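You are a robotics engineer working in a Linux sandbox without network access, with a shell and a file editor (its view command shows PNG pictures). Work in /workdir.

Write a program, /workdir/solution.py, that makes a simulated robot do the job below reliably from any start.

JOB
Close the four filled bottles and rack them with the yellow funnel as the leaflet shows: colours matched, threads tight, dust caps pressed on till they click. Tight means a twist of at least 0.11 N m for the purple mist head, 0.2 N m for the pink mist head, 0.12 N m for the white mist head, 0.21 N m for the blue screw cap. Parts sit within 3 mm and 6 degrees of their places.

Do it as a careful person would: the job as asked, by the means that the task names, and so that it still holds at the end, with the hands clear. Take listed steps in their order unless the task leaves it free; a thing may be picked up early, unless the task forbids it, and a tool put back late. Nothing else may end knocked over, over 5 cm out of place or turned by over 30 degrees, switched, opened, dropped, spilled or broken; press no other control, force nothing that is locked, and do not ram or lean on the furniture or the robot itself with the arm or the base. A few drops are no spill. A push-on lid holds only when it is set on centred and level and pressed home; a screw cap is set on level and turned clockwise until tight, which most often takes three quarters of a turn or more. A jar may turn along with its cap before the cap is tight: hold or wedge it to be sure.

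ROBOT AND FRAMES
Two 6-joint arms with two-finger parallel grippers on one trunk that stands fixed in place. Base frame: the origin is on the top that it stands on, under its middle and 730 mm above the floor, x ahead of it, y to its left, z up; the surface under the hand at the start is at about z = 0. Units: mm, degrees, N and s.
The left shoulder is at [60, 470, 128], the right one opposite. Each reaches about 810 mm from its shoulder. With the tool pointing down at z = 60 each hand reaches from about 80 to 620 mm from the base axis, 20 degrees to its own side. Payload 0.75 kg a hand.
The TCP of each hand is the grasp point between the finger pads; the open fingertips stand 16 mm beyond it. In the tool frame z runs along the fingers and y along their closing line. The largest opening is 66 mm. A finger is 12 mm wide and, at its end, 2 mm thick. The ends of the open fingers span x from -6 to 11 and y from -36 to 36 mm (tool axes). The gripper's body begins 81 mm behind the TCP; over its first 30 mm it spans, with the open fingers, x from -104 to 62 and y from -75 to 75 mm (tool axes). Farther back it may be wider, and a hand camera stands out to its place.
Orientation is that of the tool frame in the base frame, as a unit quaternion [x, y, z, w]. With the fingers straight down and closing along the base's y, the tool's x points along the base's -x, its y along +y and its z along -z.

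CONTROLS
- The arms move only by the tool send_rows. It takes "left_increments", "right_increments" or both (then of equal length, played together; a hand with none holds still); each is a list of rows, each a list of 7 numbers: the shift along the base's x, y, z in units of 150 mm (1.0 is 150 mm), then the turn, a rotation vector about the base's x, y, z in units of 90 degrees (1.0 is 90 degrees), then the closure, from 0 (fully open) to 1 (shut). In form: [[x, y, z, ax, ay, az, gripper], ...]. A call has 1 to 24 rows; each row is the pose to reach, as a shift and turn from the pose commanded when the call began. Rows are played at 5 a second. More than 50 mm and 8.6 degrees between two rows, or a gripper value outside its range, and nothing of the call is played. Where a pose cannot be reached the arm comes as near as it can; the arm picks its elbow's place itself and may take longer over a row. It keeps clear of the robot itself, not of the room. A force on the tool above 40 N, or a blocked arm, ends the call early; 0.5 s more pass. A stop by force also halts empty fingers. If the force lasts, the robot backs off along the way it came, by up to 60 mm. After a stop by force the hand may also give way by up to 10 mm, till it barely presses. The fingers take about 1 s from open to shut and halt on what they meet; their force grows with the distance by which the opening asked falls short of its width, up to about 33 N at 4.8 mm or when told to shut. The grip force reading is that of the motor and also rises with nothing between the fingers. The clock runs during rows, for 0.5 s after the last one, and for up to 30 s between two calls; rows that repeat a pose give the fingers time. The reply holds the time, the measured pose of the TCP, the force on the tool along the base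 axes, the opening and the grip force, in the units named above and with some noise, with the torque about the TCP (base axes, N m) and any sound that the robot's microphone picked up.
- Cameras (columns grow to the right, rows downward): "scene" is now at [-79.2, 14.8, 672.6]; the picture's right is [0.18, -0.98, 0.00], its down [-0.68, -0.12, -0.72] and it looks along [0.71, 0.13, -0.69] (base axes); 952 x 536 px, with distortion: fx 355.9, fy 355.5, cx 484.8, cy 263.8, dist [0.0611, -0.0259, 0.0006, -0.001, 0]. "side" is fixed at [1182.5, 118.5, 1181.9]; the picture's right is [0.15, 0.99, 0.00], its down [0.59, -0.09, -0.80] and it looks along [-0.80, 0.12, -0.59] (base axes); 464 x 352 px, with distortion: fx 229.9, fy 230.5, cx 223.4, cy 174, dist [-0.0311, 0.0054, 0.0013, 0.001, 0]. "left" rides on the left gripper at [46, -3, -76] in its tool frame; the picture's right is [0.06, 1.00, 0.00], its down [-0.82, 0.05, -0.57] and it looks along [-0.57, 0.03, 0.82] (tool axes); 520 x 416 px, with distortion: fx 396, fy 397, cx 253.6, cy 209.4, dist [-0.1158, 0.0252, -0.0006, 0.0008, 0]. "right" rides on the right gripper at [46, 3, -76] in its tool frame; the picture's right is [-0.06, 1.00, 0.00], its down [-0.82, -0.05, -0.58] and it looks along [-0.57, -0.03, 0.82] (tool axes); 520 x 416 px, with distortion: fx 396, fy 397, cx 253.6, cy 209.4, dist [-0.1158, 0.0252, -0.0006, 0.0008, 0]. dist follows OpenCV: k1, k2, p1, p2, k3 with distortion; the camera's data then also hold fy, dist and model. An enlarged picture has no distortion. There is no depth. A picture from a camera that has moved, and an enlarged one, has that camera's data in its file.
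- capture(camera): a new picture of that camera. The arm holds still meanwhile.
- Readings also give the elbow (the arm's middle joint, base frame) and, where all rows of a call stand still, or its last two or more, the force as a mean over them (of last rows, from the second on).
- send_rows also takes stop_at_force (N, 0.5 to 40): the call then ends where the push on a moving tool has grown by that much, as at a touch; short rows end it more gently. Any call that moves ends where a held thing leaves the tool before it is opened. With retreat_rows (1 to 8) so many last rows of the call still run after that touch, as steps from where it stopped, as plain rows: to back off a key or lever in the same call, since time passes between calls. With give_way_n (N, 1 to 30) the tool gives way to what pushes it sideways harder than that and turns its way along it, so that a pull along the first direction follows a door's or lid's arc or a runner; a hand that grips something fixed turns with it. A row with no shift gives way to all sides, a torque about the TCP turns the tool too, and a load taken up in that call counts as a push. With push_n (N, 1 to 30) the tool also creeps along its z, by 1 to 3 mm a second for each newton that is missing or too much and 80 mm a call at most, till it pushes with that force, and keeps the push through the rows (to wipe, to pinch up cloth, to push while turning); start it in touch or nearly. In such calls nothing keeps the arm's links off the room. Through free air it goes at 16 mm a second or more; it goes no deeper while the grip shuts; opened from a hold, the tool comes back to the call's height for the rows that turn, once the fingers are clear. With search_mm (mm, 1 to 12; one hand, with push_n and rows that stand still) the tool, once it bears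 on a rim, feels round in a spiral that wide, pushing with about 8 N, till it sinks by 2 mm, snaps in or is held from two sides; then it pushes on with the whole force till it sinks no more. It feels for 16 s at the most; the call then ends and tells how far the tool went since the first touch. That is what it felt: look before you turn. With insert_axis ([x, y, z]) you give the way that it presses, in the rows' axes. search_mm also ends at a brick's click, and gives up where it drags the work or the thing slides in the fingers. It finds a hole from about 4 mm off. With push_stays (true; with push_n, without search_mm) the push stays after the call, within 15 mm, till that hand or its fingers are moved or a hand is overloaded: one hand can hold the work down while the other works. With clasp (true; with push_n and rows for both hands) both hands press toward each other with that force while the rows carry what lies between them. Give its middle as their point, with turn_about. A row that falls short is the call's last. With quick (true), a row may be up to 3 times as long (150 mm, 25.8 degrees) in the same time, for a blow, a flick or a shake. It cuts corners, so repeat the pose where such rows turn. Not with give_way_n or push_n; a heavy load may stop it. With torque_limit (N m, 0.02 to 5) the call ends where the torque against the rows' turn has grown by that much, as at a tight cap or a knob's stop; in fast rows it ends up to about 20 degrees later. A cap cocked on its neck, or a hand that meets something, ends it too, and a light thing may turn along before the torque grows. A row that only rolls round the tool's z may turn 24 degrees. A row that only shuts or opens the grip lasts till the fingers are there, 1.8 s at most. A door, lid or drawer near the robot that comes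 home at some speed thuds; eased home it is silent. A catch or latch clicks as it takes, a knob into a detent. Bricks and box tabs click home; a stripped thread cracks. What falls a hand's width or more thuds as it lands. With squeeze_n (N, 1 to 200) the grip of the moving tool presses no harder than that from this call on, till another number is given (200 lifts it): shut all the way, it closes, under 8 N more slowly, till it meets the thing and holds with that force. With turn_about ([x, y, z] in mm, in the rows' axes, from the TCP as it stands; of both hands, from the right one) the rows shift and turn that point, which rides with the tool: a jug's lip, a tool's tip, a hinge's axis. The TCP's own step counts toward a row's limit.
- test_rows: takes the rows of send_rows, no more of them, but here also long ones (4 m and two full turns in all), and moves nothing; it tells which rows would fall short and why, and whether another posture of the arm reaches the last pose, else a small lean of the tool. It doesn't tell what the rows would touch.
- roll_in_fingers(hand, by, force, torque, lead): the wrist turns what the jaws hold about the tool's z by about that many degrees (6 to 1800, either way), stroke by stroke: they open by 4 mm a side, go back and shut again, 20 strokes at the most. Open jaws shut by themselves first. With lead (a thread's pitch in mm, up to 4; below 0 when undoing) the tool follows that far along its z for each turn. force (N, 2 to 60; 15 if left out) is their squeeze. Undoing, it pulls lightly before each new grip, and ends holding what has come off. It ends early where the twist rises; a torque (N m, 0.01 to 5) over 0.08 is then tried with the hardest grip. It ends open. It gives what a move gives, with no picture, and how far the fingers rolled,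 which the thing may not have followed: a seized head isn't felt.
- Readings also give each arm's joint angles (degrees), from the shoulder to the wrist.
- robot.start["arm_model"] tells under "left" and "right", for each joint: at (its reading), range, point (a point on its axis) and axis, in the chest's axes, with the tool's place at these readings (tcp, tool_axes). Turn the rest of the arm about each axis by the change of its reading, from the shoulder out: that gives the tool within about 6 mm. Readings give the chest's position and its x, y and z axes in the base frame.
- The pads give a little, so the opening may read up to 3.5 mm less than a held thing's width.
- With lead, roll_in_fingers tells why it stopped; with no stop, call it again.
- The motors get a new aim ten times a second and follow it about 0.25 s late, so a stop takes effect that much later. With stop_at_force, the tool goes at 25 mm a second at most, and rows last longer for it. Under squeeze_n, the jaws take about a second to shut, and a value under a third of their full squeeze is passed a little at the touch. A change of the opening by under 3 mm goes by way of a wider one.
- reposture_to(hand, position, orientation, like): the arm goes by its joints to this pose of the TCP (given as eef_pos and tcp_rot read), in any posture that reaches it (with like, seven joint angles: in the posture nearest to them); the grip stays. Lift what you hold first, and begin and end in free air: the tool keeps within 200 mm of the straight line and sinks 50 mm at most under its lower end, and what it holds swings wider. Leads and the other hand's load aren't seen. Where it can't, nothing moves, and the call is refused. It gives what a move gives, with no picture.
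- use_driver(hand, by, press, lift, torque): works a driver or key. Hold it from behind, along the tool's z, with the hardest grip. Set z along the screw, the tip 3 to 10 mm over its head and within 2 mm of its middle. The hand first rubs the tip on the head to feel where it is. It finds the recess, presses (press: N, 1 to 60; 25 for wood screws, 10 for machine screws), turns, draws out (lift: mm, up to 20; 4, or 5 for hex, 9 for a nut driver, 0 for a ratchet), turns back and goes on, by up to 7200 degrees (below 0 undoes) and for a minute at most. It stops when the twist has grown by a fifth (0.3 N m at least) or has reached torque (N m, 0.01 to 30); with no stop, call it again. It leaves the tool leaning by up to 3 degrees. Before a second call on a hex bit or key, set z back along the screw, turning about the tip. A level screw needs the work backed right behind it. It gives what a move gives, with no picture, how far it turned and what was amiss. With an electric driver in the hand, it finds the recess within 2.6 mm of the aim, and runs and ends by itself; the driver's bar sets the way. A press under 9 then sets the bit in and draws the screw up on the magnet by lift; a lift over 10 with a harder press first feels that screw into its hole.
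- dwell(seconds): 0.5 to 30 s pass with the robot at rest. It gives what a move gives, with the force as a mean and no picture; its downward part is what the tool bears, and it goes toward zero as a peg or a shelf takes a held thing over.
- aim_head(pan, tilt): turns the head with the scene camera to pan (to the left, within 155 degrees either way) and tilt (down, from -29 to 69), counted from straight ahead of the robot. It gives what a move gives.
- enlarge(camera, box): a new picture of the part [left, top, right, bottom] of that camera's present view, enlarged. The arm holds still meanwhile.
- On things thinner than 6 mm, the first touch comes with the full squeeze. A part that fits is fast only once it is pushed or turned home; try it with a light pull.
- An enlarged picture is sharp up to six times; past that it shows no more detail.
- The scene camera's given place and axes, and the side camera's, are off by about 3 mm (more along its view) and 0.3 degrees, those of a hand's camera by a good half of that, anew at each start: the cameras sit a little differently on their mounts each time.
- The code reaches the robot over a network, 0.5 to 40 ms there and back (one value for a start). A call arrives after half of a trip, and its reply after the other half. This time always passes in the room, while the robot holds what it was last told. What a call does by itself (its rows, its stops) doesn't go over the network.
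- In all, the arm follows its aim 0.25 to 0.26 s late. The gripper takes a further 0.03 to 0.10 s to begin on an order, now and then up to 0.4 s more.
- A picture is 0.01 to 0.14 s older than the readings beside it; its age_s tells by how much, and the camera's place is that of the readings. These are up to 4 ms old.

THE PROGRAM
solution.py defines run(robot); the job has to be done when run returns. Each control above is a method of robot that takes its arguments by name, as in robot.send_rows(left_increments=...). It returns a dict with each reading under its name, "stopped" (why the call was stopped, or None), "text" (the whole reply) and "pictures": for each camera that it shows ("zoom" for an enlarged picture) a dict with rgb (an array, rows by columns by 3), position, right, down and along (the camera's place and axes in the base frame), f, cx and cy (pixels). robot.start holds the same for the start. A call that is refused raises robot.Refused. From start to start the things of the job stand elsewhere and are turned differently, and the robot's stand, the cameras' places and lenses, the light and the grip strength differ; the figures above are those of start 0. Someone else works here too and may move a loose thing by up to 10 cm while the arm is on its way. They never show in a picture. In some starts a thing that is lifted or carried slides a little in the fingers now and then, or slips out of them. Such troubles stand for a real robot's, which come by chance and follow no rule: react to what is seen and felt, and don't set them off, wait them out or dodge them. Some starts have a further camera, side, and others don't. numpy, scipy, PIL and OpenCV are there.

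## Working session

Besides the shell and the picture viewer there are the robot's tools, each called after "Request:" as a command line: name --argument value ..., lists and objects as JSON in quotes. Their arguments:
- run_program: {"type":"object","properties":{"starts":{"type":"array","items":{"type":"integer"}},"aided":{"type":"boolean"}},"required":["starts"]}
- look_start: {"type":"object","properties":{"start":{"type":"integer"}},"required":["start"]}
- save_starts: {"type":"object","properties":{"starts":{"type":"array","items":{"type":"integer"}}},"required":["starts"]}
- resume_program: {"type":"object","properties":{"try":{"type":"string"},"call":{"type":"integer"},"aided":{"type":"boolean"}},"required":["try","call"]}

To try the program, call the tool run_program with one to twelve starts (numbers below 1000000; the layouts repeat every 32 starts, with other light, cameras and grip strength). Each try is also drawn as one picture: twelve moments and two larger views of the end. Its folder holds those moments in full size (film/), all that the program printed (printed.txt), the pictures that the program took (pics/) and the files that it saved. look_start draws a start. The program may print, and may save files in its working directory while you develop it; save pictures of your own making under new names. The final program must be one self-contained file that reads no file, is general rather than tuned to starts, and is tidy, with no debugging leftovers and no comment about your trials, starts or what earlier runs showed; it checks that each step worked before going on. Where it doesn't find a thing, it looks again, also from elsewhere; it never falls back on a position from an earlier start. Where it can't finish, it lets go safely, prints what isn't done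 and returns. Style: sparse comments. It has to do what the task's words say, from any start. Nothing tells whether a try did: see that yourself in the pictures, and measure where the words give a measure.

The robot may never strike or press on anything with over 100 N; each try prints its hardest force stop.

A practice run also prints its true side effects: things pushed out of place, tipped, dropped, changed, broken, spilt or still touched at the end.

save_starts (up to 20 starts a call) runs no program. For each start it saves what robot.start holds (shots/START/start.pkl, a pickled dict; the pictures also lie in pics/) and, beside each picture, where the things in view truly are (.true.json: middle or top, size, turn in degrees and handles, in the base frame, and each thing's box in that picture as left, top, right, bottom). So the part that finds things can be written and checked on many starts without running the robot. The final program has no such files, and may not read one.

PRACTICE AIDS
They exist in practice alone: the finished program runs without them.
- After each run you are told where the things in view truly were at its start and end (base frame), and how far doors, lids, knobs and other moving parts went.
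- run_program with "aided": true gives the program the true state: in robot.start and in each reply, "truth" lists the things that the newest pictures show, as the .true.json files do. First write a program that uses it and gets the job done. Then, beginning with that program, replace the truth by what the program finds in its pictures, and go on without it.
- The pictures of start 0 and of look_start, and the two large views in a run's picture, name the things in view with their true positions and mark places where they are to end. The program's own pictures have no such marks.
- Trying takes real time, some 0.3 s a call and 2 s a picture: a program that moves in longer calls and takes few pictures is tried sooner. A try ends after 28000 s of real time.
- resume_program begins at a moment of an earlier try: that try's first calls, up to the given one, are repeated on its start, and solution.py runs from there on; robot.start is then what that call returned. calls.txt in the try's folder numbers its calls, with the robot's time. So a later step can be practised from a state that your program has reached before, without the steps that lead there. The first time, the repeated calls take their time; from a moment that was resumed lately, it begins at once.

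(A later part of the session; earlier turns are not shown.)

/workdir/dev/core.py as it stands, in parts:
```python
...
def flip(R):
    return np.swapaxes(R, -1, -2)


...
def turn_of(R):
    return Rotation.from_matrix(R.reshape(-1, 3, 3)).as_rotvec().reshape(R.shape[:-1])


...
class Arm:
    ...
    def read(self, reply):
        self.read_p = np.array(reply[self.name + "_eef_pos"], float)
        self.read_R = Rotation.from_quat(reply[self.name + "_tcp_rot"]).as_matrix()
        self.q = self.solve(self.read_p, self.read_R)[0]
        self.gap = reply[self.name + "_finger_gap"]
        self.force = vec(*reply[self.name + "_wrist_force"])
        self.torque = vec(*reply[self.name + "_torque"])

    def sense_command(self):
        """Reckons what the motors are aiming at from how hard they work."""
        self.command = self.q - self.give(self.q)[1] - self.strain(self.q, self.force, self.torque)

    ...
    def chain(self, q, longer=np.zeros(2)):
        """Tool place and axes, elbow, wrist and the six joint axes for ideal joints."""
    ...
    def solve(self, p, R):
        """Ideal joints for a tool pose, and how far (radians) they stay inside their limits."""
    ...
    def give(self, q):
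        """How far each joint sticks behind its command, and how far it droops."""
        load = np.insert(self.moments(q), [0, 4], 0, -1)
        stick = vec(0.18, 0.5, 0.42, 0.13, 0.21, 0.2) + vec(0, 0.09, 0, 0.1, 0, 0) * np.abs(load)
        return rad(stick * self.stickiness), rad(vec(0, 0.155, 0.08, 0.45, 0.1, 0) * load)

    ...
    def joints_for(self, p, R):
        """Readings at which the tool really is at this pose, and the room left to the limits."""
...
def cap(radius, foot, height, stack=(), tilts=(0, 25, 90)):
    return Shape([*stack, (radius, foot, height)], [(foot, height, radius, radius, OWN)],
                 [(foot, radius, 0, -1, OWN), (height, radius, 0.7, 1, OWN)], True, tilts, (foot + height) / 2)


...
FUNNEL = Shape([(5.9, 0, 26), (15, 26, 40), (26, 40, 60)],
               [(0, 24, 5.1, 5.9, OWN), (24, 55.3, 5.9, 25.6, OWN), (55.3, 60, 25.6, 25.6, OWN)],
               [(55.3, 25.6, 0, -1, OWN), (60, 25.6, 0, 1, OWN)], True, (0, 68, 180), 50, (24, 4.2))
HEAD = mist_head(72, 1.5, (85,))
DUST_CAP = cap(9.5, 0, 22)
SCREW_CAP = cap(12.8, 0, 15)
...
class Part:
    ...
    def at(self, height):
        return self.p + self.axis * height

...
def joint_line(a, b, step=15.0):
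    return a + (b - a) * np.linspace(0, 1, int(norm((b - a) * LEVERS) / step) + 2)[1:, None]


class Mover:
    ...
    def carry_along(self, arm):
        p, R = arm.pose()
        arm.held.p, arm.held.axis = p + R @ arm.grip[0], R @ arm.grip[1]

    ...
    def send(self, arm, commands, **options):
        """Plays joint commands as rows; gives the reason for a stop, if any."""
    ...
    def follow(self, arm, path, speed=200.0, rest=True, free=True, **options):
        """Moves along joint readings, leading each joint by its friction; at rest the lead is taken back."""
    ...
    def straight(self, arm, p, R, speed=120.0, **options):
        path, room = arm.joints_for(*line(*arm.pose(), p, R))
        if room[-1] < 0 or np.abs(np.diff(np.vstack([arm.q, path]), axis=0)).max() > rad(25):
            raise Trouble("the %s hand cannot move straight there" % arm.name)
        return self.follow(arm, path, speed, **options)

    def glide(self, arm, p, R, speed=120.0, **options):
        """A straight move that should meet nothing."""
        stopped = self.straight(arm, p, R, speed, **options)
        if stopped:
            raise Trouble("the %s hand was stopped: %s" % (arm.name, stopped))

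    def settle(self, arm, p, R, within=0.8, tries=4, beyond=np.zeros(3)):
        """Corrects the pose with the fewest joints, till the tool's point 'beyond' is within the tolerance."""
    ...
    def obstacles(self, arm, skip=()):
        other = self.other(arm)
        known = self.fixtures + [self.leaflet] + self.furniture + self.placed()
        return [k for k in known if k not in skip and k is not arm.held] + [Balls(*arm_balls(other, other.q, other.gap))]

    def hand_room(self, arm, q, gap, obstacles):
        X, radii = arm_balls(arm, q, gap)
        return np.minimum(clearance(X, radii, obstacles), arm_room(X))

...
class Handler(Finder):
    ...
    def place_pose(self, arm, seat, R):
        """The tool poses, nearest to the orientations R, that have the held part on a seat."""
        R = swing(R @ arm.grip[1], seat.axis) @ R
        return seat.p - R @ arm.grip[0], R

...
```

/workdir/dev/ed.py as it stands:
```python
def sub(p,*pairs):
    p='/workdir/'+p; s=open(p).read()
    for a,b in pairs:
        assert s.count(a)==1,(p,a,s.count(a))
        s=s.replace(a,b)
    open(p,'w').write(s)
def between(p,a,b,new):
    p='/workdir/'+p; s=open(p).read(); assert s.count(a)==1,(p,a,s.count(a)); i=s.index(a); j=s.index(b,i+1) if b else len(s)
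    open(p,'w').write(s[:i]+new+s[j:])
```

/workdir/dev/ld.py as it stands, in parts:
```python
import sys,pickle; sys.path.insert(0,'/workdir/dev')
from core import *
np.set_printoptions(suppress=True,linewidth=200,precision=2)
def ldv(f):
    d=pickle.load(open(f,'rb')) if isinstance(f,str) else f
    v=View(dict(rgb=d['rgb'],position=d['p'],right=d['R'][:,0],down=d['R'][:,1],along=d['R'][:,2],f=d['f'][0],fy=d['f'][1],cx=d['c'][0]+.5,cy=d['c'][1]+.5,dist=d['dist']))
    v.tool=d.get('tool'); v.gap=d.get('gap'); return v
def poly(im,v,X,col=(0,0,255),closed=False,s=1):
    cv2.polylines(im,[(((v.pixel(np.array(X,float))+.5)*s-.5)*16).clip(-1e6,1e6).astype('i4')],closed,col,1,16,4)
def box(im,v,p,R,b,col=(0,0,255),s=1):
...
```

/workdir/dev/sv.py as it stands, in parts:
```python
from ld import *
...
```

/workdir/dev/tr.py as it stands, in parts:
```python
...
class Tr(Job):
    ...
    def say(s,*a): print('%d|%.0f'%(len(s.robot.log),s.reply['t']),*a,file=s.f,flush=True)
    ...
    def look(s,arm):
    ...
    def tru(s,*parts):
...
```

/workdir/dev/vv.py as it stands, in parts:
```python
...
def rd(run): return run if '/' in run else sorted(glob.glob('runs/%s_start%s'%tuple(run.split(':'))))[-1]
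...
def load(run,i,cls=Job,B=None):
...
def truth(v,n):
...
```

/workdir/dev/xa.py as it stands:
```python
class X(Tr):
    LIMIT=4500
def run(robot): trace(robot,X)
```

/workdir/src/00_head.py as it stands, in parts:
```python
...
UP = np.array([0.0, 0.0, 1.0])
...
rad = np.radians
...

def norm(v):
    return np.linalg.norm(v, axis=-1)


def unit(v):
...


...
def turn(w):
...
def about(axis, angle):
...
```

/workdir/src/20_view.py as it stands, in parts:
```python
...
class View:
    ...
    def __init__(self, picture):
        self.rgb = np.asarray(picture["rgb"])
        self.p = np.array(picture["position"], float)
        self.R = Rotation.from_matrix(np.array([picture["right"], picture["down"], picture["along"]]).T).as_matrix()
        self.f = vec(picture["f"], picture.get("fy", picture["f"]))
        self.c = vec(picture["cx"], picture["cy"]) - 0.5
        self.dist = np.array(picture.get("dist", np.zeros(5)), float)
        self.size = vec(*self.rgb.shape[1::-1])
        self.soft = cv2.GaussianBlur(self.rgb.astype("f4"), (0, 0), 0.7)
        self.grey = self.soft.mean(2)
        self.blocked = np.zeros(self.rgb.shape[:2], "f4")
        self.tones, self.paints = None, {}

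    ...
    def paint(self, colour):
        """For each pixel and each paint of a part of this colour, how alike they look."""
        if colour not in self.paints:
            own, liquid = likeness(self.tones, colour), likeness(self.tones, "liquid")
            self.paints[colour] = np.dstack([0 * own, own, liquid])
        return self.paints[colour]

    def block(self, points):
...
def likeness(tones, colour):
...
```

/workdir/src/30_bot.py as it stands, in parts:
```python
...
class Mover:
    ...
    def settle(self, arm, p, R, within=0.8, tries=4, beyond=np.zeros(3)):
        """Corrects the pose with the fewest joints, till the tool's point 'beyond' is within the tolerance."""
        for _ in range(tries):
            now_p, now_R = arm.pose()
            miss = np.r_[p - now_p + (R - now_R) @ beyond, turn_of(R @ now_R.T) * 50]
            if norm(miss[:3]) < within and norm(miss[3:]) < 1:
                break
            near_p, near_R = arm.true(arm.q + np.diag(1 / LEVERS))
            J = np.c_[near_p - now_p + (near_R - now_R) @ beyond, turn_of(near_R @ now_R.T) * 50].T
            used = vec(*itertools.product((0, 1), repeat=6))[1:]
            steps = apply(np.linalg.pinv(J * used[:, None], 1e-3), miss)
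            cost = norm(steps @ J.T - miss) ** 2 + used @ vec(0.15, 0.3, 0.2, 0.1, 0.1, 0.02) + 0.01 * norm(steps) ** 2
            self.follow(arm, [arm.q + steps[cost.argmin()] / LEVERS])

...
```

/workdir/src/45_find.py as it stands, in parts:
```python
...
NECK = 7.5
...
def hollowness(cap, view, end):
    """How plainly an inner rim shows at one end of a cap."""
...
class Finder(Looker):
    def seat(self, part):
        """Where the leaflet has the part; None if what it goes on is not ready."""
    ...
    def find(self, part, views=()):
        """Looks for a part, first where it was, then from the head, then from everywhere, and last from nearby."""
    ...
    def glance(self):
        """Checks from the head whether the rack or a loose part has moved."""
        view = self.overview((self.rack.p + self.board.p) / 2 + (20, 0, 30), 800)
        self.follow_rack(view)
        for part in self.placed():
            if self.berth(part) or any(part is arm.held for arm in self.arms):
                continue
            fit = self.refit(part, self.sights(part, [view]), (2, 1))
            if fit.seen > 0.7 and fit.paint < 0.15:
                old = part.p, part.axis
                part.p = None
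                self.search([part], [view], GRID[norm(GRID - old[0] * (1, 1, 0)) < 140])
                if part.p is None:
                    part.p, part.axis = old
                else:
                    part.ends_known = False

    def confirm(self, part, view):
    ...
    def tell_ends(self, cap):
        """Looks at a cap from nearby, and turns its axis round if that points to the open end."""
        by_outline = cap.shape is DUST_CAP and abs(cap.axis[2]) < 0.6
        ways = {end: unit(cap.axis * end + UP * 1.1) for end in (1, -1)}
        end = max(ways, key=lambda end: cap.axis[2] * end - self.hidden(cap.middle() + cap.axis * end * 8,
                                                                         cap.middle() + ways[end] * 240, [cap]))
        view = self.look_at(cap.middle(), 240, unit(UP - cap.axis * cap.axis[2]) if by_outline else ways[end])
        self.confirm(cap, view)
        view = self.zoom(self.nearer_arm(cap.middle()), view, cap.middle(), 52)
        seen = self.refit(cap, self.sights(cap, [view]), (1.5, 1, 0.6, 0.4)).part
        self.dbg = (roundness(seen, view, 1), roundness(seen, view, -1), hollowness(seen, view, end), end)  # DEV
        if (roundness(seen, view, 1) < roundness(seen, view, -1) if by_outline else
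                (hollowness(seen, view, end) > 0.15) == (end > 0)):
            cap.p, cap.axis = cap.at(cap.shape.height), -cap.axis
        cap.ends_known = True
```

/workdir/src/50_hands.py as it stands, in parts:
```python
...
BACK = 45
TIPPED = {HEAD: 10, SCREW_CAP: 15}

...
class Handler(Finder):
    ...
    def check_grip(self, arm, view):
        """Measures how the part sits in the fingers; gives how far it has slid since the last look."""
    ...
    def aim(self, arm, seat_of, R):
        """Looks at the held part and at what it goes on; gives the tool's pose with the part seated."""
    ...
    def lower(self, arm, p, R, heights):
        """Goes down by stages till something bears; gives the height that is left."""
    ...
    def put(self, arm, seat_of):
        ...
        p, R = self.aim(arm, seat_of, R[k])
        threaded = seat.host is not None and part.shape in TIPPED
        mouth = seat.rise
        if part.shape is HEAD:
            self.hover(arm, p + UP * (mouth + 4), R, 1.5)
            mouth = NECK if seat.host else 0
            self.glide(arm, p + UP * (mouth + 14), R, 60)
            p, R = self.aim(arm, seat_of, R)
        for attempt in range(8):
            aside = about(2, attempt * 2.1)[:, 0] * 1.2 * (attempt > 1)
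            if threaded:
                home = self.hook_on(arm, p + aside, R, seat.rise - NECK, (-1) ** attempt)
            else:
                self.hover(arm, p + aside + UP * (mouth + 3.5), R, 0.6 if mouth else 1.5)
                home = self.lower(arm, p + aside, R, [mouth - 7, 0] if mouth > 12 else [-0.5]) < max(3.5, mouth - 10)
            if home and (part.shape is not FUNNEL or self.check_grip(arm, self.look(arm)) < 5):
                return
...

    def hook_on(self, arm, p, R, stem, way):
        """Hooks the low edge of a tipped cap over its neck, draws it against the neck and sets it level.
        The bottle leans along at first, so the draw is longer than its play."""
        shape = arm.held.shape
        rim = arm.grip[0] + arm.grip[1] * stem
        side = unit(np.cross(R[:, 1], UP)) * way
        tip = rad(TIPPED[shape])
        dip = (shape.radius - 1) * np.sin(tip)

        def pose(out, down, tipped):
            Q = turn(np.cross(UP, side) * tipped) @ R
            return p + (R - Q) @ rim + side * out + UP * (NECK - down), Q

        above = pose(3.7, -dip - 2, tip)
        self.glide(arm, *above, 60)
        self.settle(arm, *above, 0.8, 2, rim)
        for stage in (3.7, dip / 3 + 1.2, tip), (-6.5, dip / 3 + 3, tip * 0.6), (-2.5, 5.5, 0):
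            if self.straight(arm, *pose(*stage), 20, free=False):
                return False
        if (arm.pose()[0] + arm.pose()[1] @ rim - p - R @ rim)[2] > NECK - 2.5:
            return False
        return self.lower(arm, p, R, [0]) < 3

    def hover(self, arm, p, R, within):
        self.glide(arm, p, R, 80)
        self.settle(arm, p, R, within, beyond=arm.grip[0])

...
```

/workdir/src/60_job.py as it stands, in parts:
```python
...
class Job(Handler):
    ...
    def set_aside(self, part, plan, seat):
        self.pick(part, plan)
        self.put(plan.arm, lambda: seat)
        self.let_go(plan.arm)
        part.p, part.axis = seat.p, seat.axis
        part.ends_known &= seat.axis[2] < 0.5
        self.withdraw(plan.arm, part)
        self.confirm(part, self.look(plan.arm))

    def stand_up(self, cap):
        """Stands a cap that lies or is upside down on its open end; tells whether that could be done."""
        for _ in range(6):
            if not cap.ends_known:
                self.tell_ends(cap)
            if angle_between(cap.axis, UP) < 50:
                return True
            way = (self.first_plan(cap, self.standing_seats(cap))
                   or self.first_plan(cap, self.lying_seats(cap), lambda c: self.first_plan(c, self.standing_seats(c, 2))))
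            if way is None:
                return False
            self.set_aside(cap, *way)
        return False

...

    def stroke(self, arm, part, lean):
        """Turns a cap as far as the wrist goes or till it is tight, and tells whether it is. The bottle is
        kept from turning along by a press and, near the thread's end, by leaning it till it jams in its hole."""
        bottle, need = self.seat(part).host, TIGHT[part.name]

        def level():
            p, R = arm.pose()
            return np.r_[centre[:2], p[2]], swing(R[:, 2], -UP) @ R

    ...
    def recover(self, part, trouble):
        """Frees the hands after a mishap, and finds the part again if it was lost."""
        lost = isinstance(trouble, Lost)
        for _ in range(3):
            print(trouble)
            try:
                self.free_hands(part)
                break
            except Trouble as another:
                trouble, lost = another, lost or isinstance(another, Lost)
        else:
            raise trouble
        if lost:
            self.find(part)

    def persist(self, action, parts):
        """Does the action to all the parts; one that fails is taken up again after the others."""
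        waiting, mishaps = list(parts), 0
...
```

```bash
cd /workdir && cat > /tmp/ed1.py <<'E'
from ed import *
sub('src/20_view.py',
("self.tones, self.paints = None, {}","self.tones = self.colour = self.paints = None"),
('''        if colour not in self.paints:
            own, liquid = likeness(self.tones, colour), likeness(self.tones, "liquid")
            self.paints[colour] = np.dstack([0 * own, own, liquid])
        return self.paints[colour]
''','''        if colour != self.colour:
            own, liquid = likeness(self.tones, colour), likeness(self.tones, "liquid")
            self.colour, self.paints = colour, np.dstack([0 * own, own, liquid]).astype("f4")
        return self.paints
'''))
sub('src/00_head.py',('''def norm(v):''','''class Misfit(Trouble):
    """A part does not go onto its seat."""


def norm(v):'''))
sub('src/45_find.py',
('''        """Looks at a cap from nearby, and turns its axis round if that points to the open end."""
        by_outline = cap.shape is DUST_CAP and abs(cap.axis[2]) < 0.6
''','''        """Looks at a cap from nearby, and turns its axis round if that points to the open end.
        A dust cap is see-through, so its ends only differ from the side."""
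        by_outline = cap.shape is DUST_CAP
'''),
("(hollowness(seen, view, end) > 0.15)","(hollowness(seen, view, end) > 0.3)"))
between('src/50_hands.py','        for attempt in range(8):','    def hover(','''        for attempt in range(8 if threaded else 4):
            aside = about(2, attempt * 2.1)[:, 0] * 1.2 * (attempt > 1)
            if (self.hook_on(arm, seat, p + aside, R, (-1) ** attempt) if threaded else
                    self.drop_in(arm, mouth, p + aside, R)):
                return
            self.glide(arm, p + UP * (mouth + 14), R, 60)
            p, R = self.aim(arm, seat_of, R)
        raise Misfit("the %s does not go onto its seat" % part.name)

    def drop_in(self, arm, mouth, p, R):
        """Lowers the held part through a mouth at this height over its seat, with a wiggle if it sticks there."""
        self.hover(arm, p + UP * (mouth + 3.5), R, 0.6 if mouth else 1.5)
        if mouth > 12 and self.lower(arm, p, R, [mouth - 10]) > mouth - 6:
            aim_p, aim_R = arm.chain(arm.command)[:2]
            angle = np.linspace(0, 4 * np.pi, 21)[1:]
            self.send(arm, arm.solve(aim_p + about(2, angle)[:, :, 0] * 4.5 * np.sin(angle / 4)[:, None], aim_R)[0])
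            if arm.pose()[0][2] - p[2] > mouth - 6:
                return False
        return (self.lower(arm, p, R, [-0.5]) < max(3.5, mouth - 10)
                and (arm.held.shape is not FUNNEL or self.check_grip(arm, self.look(arm)) < 5))

    def hook_on(self, arm, seat, p, R, way):
        """Hooks the low edge of a tipped cap behind its neck, draws it against the neck and sets it level.
        A cap that bears on the neck drags it along, so the draw is by the first joint, which keeps the height."""
        part, stem = arm.held, seat.rise - NECK
        rim = arm.grip[0] + arm.grip[1] * stem
        mouth = p + R @ rim + UP * NECK
        outward = (mouth - arm.shoulder) * (1, 1, 0)
        side = np.cross(UP, unit(outward)) * way
        tip = rad(TIPPED[part.shape])
        dip = (part.shape.radius - 1) * np.sin(tip)

        def pose(out, up, tipped=tip):
            Q = turn(np.cross(UP, side) * tipped) @ R
            return mouth + side * out + UP * up - Q @ rim, Q

        q, room = arm.joints_for(*pose(0, 0))
        if room < rad(1) or self.hand_room(arm, q, arm.gap, self.obstacles(arm, [seat.host])) < 1:
            return False
        for up, within in (dip + 2.5, 1.2), (dip / 5, 0.6):
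            self.glide(arm, *pose(4.5, up), 60)
            self.settle(arm, *pose(4.5, up), within, 3, rim)
        draw = ((part.at(stem) - mouth) @ side + 4.5) / norm(outward)
        if (self.follow(arm, joint_line(arm.q, arm.q - np.eye(6)[0] * way * draw, 2), 15)
                or self.straight(arm, *pose(-3.5, -4.5, tip / 2), 20, free=False)):
            return False
        return (part.at(stem) - mouth)[2] < -1.8 and self.lower(arm, p, R, [0]) < 3

''')
sub('src/50_hands.py',("TIPPED = {HEAD: 10, SCREW_CAP: 15}","TIPPED = {HEAD: 11, SCREW_CAP: 16}"))
sub('src/60_job.py',
("        part.ends_known &= seat.axis[2] < 0.5\n","        part.ends_known = False\n"),
("            if not cap.ends_known:\n","            if not cap.ends_known and (cap.shape is SCREW_CAP or abs(cap.axis[2]) < 0.6):\n"),
('''        """Frees the hands after a mishap, and finds the part again if it was lost."""
        lost = isinstance(trouble, Lost)
''','''        """Frees the hands after a mishap, and finds the part again if it was lost.
        A dust cap that did not fit may be upside down; taken to be so, it is laid down and looked at."""
        lost, misfit, part.ends_known = isinstance(trouble, Lost), isinstance(trouble, Misfit), False
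'''),
('''        if lost:
            self.find(part)
''','''        if lost:
            self.find(part)
        elif misfit and part.shape is DUST_CAP:
            part.p, part.axis = part.at(part.shape.height), -part.axis
'''))
between('dev/tr.py','    def hook_on(','    def stroke(','''    def hook_on(s,arm,seat,p,R,way):
        P=arm.held; H=seat.host; o=[]; stem=seat.rise-NECK; mouth=p+R@(arm.grip[0]+arm.grip[1]*stem)+UP*NECK; side=np.cross(UP,unit((mouth-arm.shoulder)*(1,1,0)))*way; orig=s.follow
        def st(*a,**k):
            r=orig(*a,**k); c=P.at(stem)-mouth
            o.append('(%.1f %.1f %.1f F%.0f b%d)'%(c@side,c@np.cross(UP,side),c[2],arm.force[2],s.robot.truth.get(H.name,{}).get('tilt',-1))); return r
        s.follow=st
        try: r=super().hook_on(arm,seat,p,R,way)
        finally: del s.follow
        s.say('  HOOK',P.name[:3],way,'OK' if r else 'NO',len(o),' '.join(o[-4 if r else -3:]),s.tru(P)); return r
''')
E
./py /tmp/ed1.py && ./build.sh dev/rec.py dev/tr.py dev/xa.py && cat dev/rec.py && grep -n "def set_down" -A22 src/60_job.py | head -5; ls dev
```

```text
import pickle, time
def strip(r): return {k:(v if k!='pictures' else {c:{a:b for a,b in p.items() if a!='rgb'} for c,p in v.items()}) for k,v in r.items()}
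class Rec:
    """dev only: logs every call so that a run can be replayed offline"""
    def __init__(s,robot): s.robot=robot; s.start=robot.start; s.log=[]; s.Refused=robot.Refused; s.truth={}; s.note(robot.start)
    def fill(s):
        s.start=dict(s.start); s.start['pictures']=dict(s.start.get('pictures') or {})
        if 'left_eef_pos' not in s.start or 'left' not in s.start['pictures']: s.start={**s.start,**s.dwell(seconds=0.5),'pictures':s.start['pictures']}
        for c in 'left','right':
            if c not in s.start['pictures']: s.start['pictures'][c]=s.capture(camera=c)['pictures'][c]
        return s
    def note(s,r):
        for t in r.get('truth',[]): s.truth[t['name']]=t
    def __getattr__(s,name):
        def f(**kw):
            r=getattr(s.robot,name)(**kw); s.log.append((name,kw,strip(r))); s.note(r); return r
        return f
    def save(s,extra=None): pickle.dump((strip(s.start),s.log,extra),open('log.pkl','wb'))
np.set_printoptions(suppress=True,linewidth=200,precision=2)
193:    def set_down(self, arm):
194-        """Stands what a hand holds on a safe place, or else lays it on the mat as it is held."""
195-        part, (p, R) = arm.held, arm.pose()
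196-        sunk = [seat.p[2] + seat.rise + 14 - part.p[2] for seat in self.berths(part) if norm((seat.p - part.p)[:2]) < 25]
197-        self.straight(arm, p + UP * max(sunk + [1]), R, 60)
a.jpg
aid.py
ca.py
cache.py
cal1.py
cal2.py
cal20.pkl
cal24.pkl
cal3.py
cal30.pkl
cal4.py
cal5.pkl
cal5.py
core.py
d1.py
e1.py
e10.py
e11.py
e2.py
e3.py
e4.py
e5.py
e6.py
e7.py
e8.py
e9.py
ed.py
fr1.py
fr2.py
geo.py
h1.py
hk.py
hy30.pkl
hy5.pkl
k1.pkl
k1.py
k2.py
kin.py
lay.py
ld.py
lg.py
lib0.py
m0.jpg
m1.jpg
m2.jpg
m3.jpg
mont.py
pl.py
pl2.py
rec.py
rep.py
sh.sh
shp.py
sv.py
t1.py
th.py
tile.py
tr.py
tt.py
tv.py
vis0.py
vv.py
x1.py
x2.py
x3.py
x4.py
x5.py
x6.py
x7.py
x8.py
x9.py
xa.py
xb.py
xc.py
```

```bash
cd /workdir && cat > dev/dry.py <<'E'
from vv import *
class Dry(Job):
    def send(s,arm,commands,**o):
        c=np.array(commands); P,R=arm.chain(np.vstack([arm.command,c]))[:2]
        step=norm(np.diff(P,axis=0)).max(); ang=np.degrees(norm(turn_of(R[1:]@flip(R[:-1])))).max()
        arm.command=c[-1]; arm.q=c[-1]+arm.give(c[-1])[1]
        if arm.held: s.carry_along(arm)
        print('  send',len(c),'step %.1f ang %.1f'%(step,ang),np.round(arm.pose()[0],1),arm.held and np.round(arm.held.at(arm.held.shape.stack[-1][1]*0+72*(arm.held.shape is HEAD)),1))
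def get(run,i):
    B,v=load(run,i,Dry); a=v.arm; a.force=a.torque=np.zeros(3); a.sense_command(); B.carry_along(a); return B,v,a
if __name__=='__main__':
    import re
    L=open(rd('026:134')+'/out.txt').read()
    for n in 'white mist head','blue screw cap':
        i=[int(x) for x in re.findall(r'grip v(\d+)',L.split('PICK '+n)[1])][2]
        B,v,a=get('026:134',i); seat=B.seat(a.held); p,R=B.place_pose(a,seat,a.pose()[1]); print(n,a.name,seat.p)
        for w in 1,-1: print(B.hook_on(a,seat,p,R,w))
    B,v,a=get('026:134',53); seat=B.seat(a.held); p,R=B.place_pose(a,seat,a.pose()[1])
    B.lower=lambda *k: 30; print(B.drop_in(a,24,p,R))
E
./py dev/dry.py
```

```text
white mist head right [ 211.17 -272.1    22.46]
  send 6 step 5.6 ang 4.0 [ 204.  -266.5  124.4] [ 207.6 -269.4  106.3]
  send 3 step 9.6 ang 1.0 [ 204.  -266.5  120.4] [ 207.6 -269.4  102.3]
  send 7 step 2.5 ang 0.6 [ 211.5 -272.1  120.4] [ 214.9 -275.1  102.3]
  send 6 step 2.1 ang 2.1 [ 211.8 -272.4  115.9] [ 213.9 -274.2   97.5]
  send 4 step 5.8 ang 3.0 [ 210.4 -271.4  113.1] [ 211.2 -272.1   94.5]
True
  send 6 step 6.1 ang 4.0 [ 216.8 -276.3  124.7] [ 214.7 -274.8  106.3]
  send 3 step 9.6 ang 1.0 [ 216.8 -276.3  120.8] [ 214.7 -274.8  102.3]
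  send 7 step 2.5 ang 0.6 [ 209.5 -270.6  120.8] [ 207.4 -269.2  102.4]
  send 6 step 2.1 ang 2.1 [ 209.1 -270.4  116.1] [ 208.4 -270.    97.5]
  send 4 step 5.7 ang 2.9 [ 210.4 -271.4  113.1] [ 211.2 -272.1   94.5]
True
blue screw cap right [211.99 -68.64 140.51]
  send 8 step 10.3 ang 3.6 [202.7 -64.9 171.8] [207.8 -67.1 153.8]
  send 4 step 10.5 ang 1.3 [202.7 -64.9 166.7] [207.8 -67.1 148.7]
  send 7 step 2.6 ang 0.3 [211.2 -68.1 166.8] [216.3 -70.4 148.8]
  send 7 step 6.4 ang 2.4 [212.6 -68.6 162.2] [215.3 -69.9 143.6]
  send 6 step 6.5 ang 2.8 [211.7 -68.3 159.4] [212.  -68.7 140.6]
True
  send 7 step 6.4 ang 4.1 [220.8 -71.8 172. ] [216.2 -70.3 153.8]
  send 4 step 10.5 ang 1.3 [220.8 -71.8 166.9] [216.2 -70.3 148.7]
  send 7 step 2.6 ang 0.3 [212.3 -68.4 167. ] [207.7 -67.  148.8]
  send 7 step 6.4 ang 2.5 [210.9 -68.  162.3] [208.7 -67.4 143.6]
  send 6 step 6.5 ang 2.8 [211.7 -68.3 159.4] [212.  -68.7 140.6]
True
  send 4 step 14.1 ang 1.4 [214.7 -66.3 120. ] [212.3 -69.3  35.6]
  send 20 step 2.8 ang 0.0 [214.7 -66.3 120.1] [212.3 -69.3  35.6]
False
```

```bash
cd /workdir && cat > /tmp/ed1.py <<'E'
from ed import *
sub('src/30_bot.py',
('''        """Corrects the pose with the fewest joints, till the tool's point 'beyond' is within the tolerance."""
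''','''        """Corrects the pose with the fewest joints, till the tool's point 'beyond' is within the tolerances."""
        weight = np.r_[np.min(within) / np.broadcast_to(within, 3), 50, 50, 50]
'''),
("turn_of(R @ now_R.T) * 50]\n            if norm(miss[:3]) < within and","turn_of(R @ now_R.T)] * weight\n            if norm(miss[:3]) < np.min(within) and"),
("            J = np.c_[near_p - now_p + (near_R - now_R) @ beyond, turn_of(near_R @ now_R.T) * 50].T","            J = (np.c_[near_p - now_p + (near_R - now_R) @ beyond, turn_of(near_R @ now_R.T)] * weight).T"))
sub('src/50_hands.py',("for up, within in (dip + 2.5, 1.2), (dip / 5, 0.6):","for up, within in (dip + 2.5, 1.2), (dip / 5, (1.6, 1.6, dip / 4)):"),
("            self.settle(arm, *pose(4.5, up), within, 3, rim)","            self.settle(arm, *pose(4.5, up), within, 4, rim)"))
E
./py /tmp/ed1.py && ./build.sh dev/rec.py dev/tr.py dev/xa.py && ./py dev/dry.py | grep -v send
```

```text
white mist head right [ 211.17 -272.1    22.46]
True
True
blue screw cap right [211.99 -68.64 140.51]
True
True
False
```

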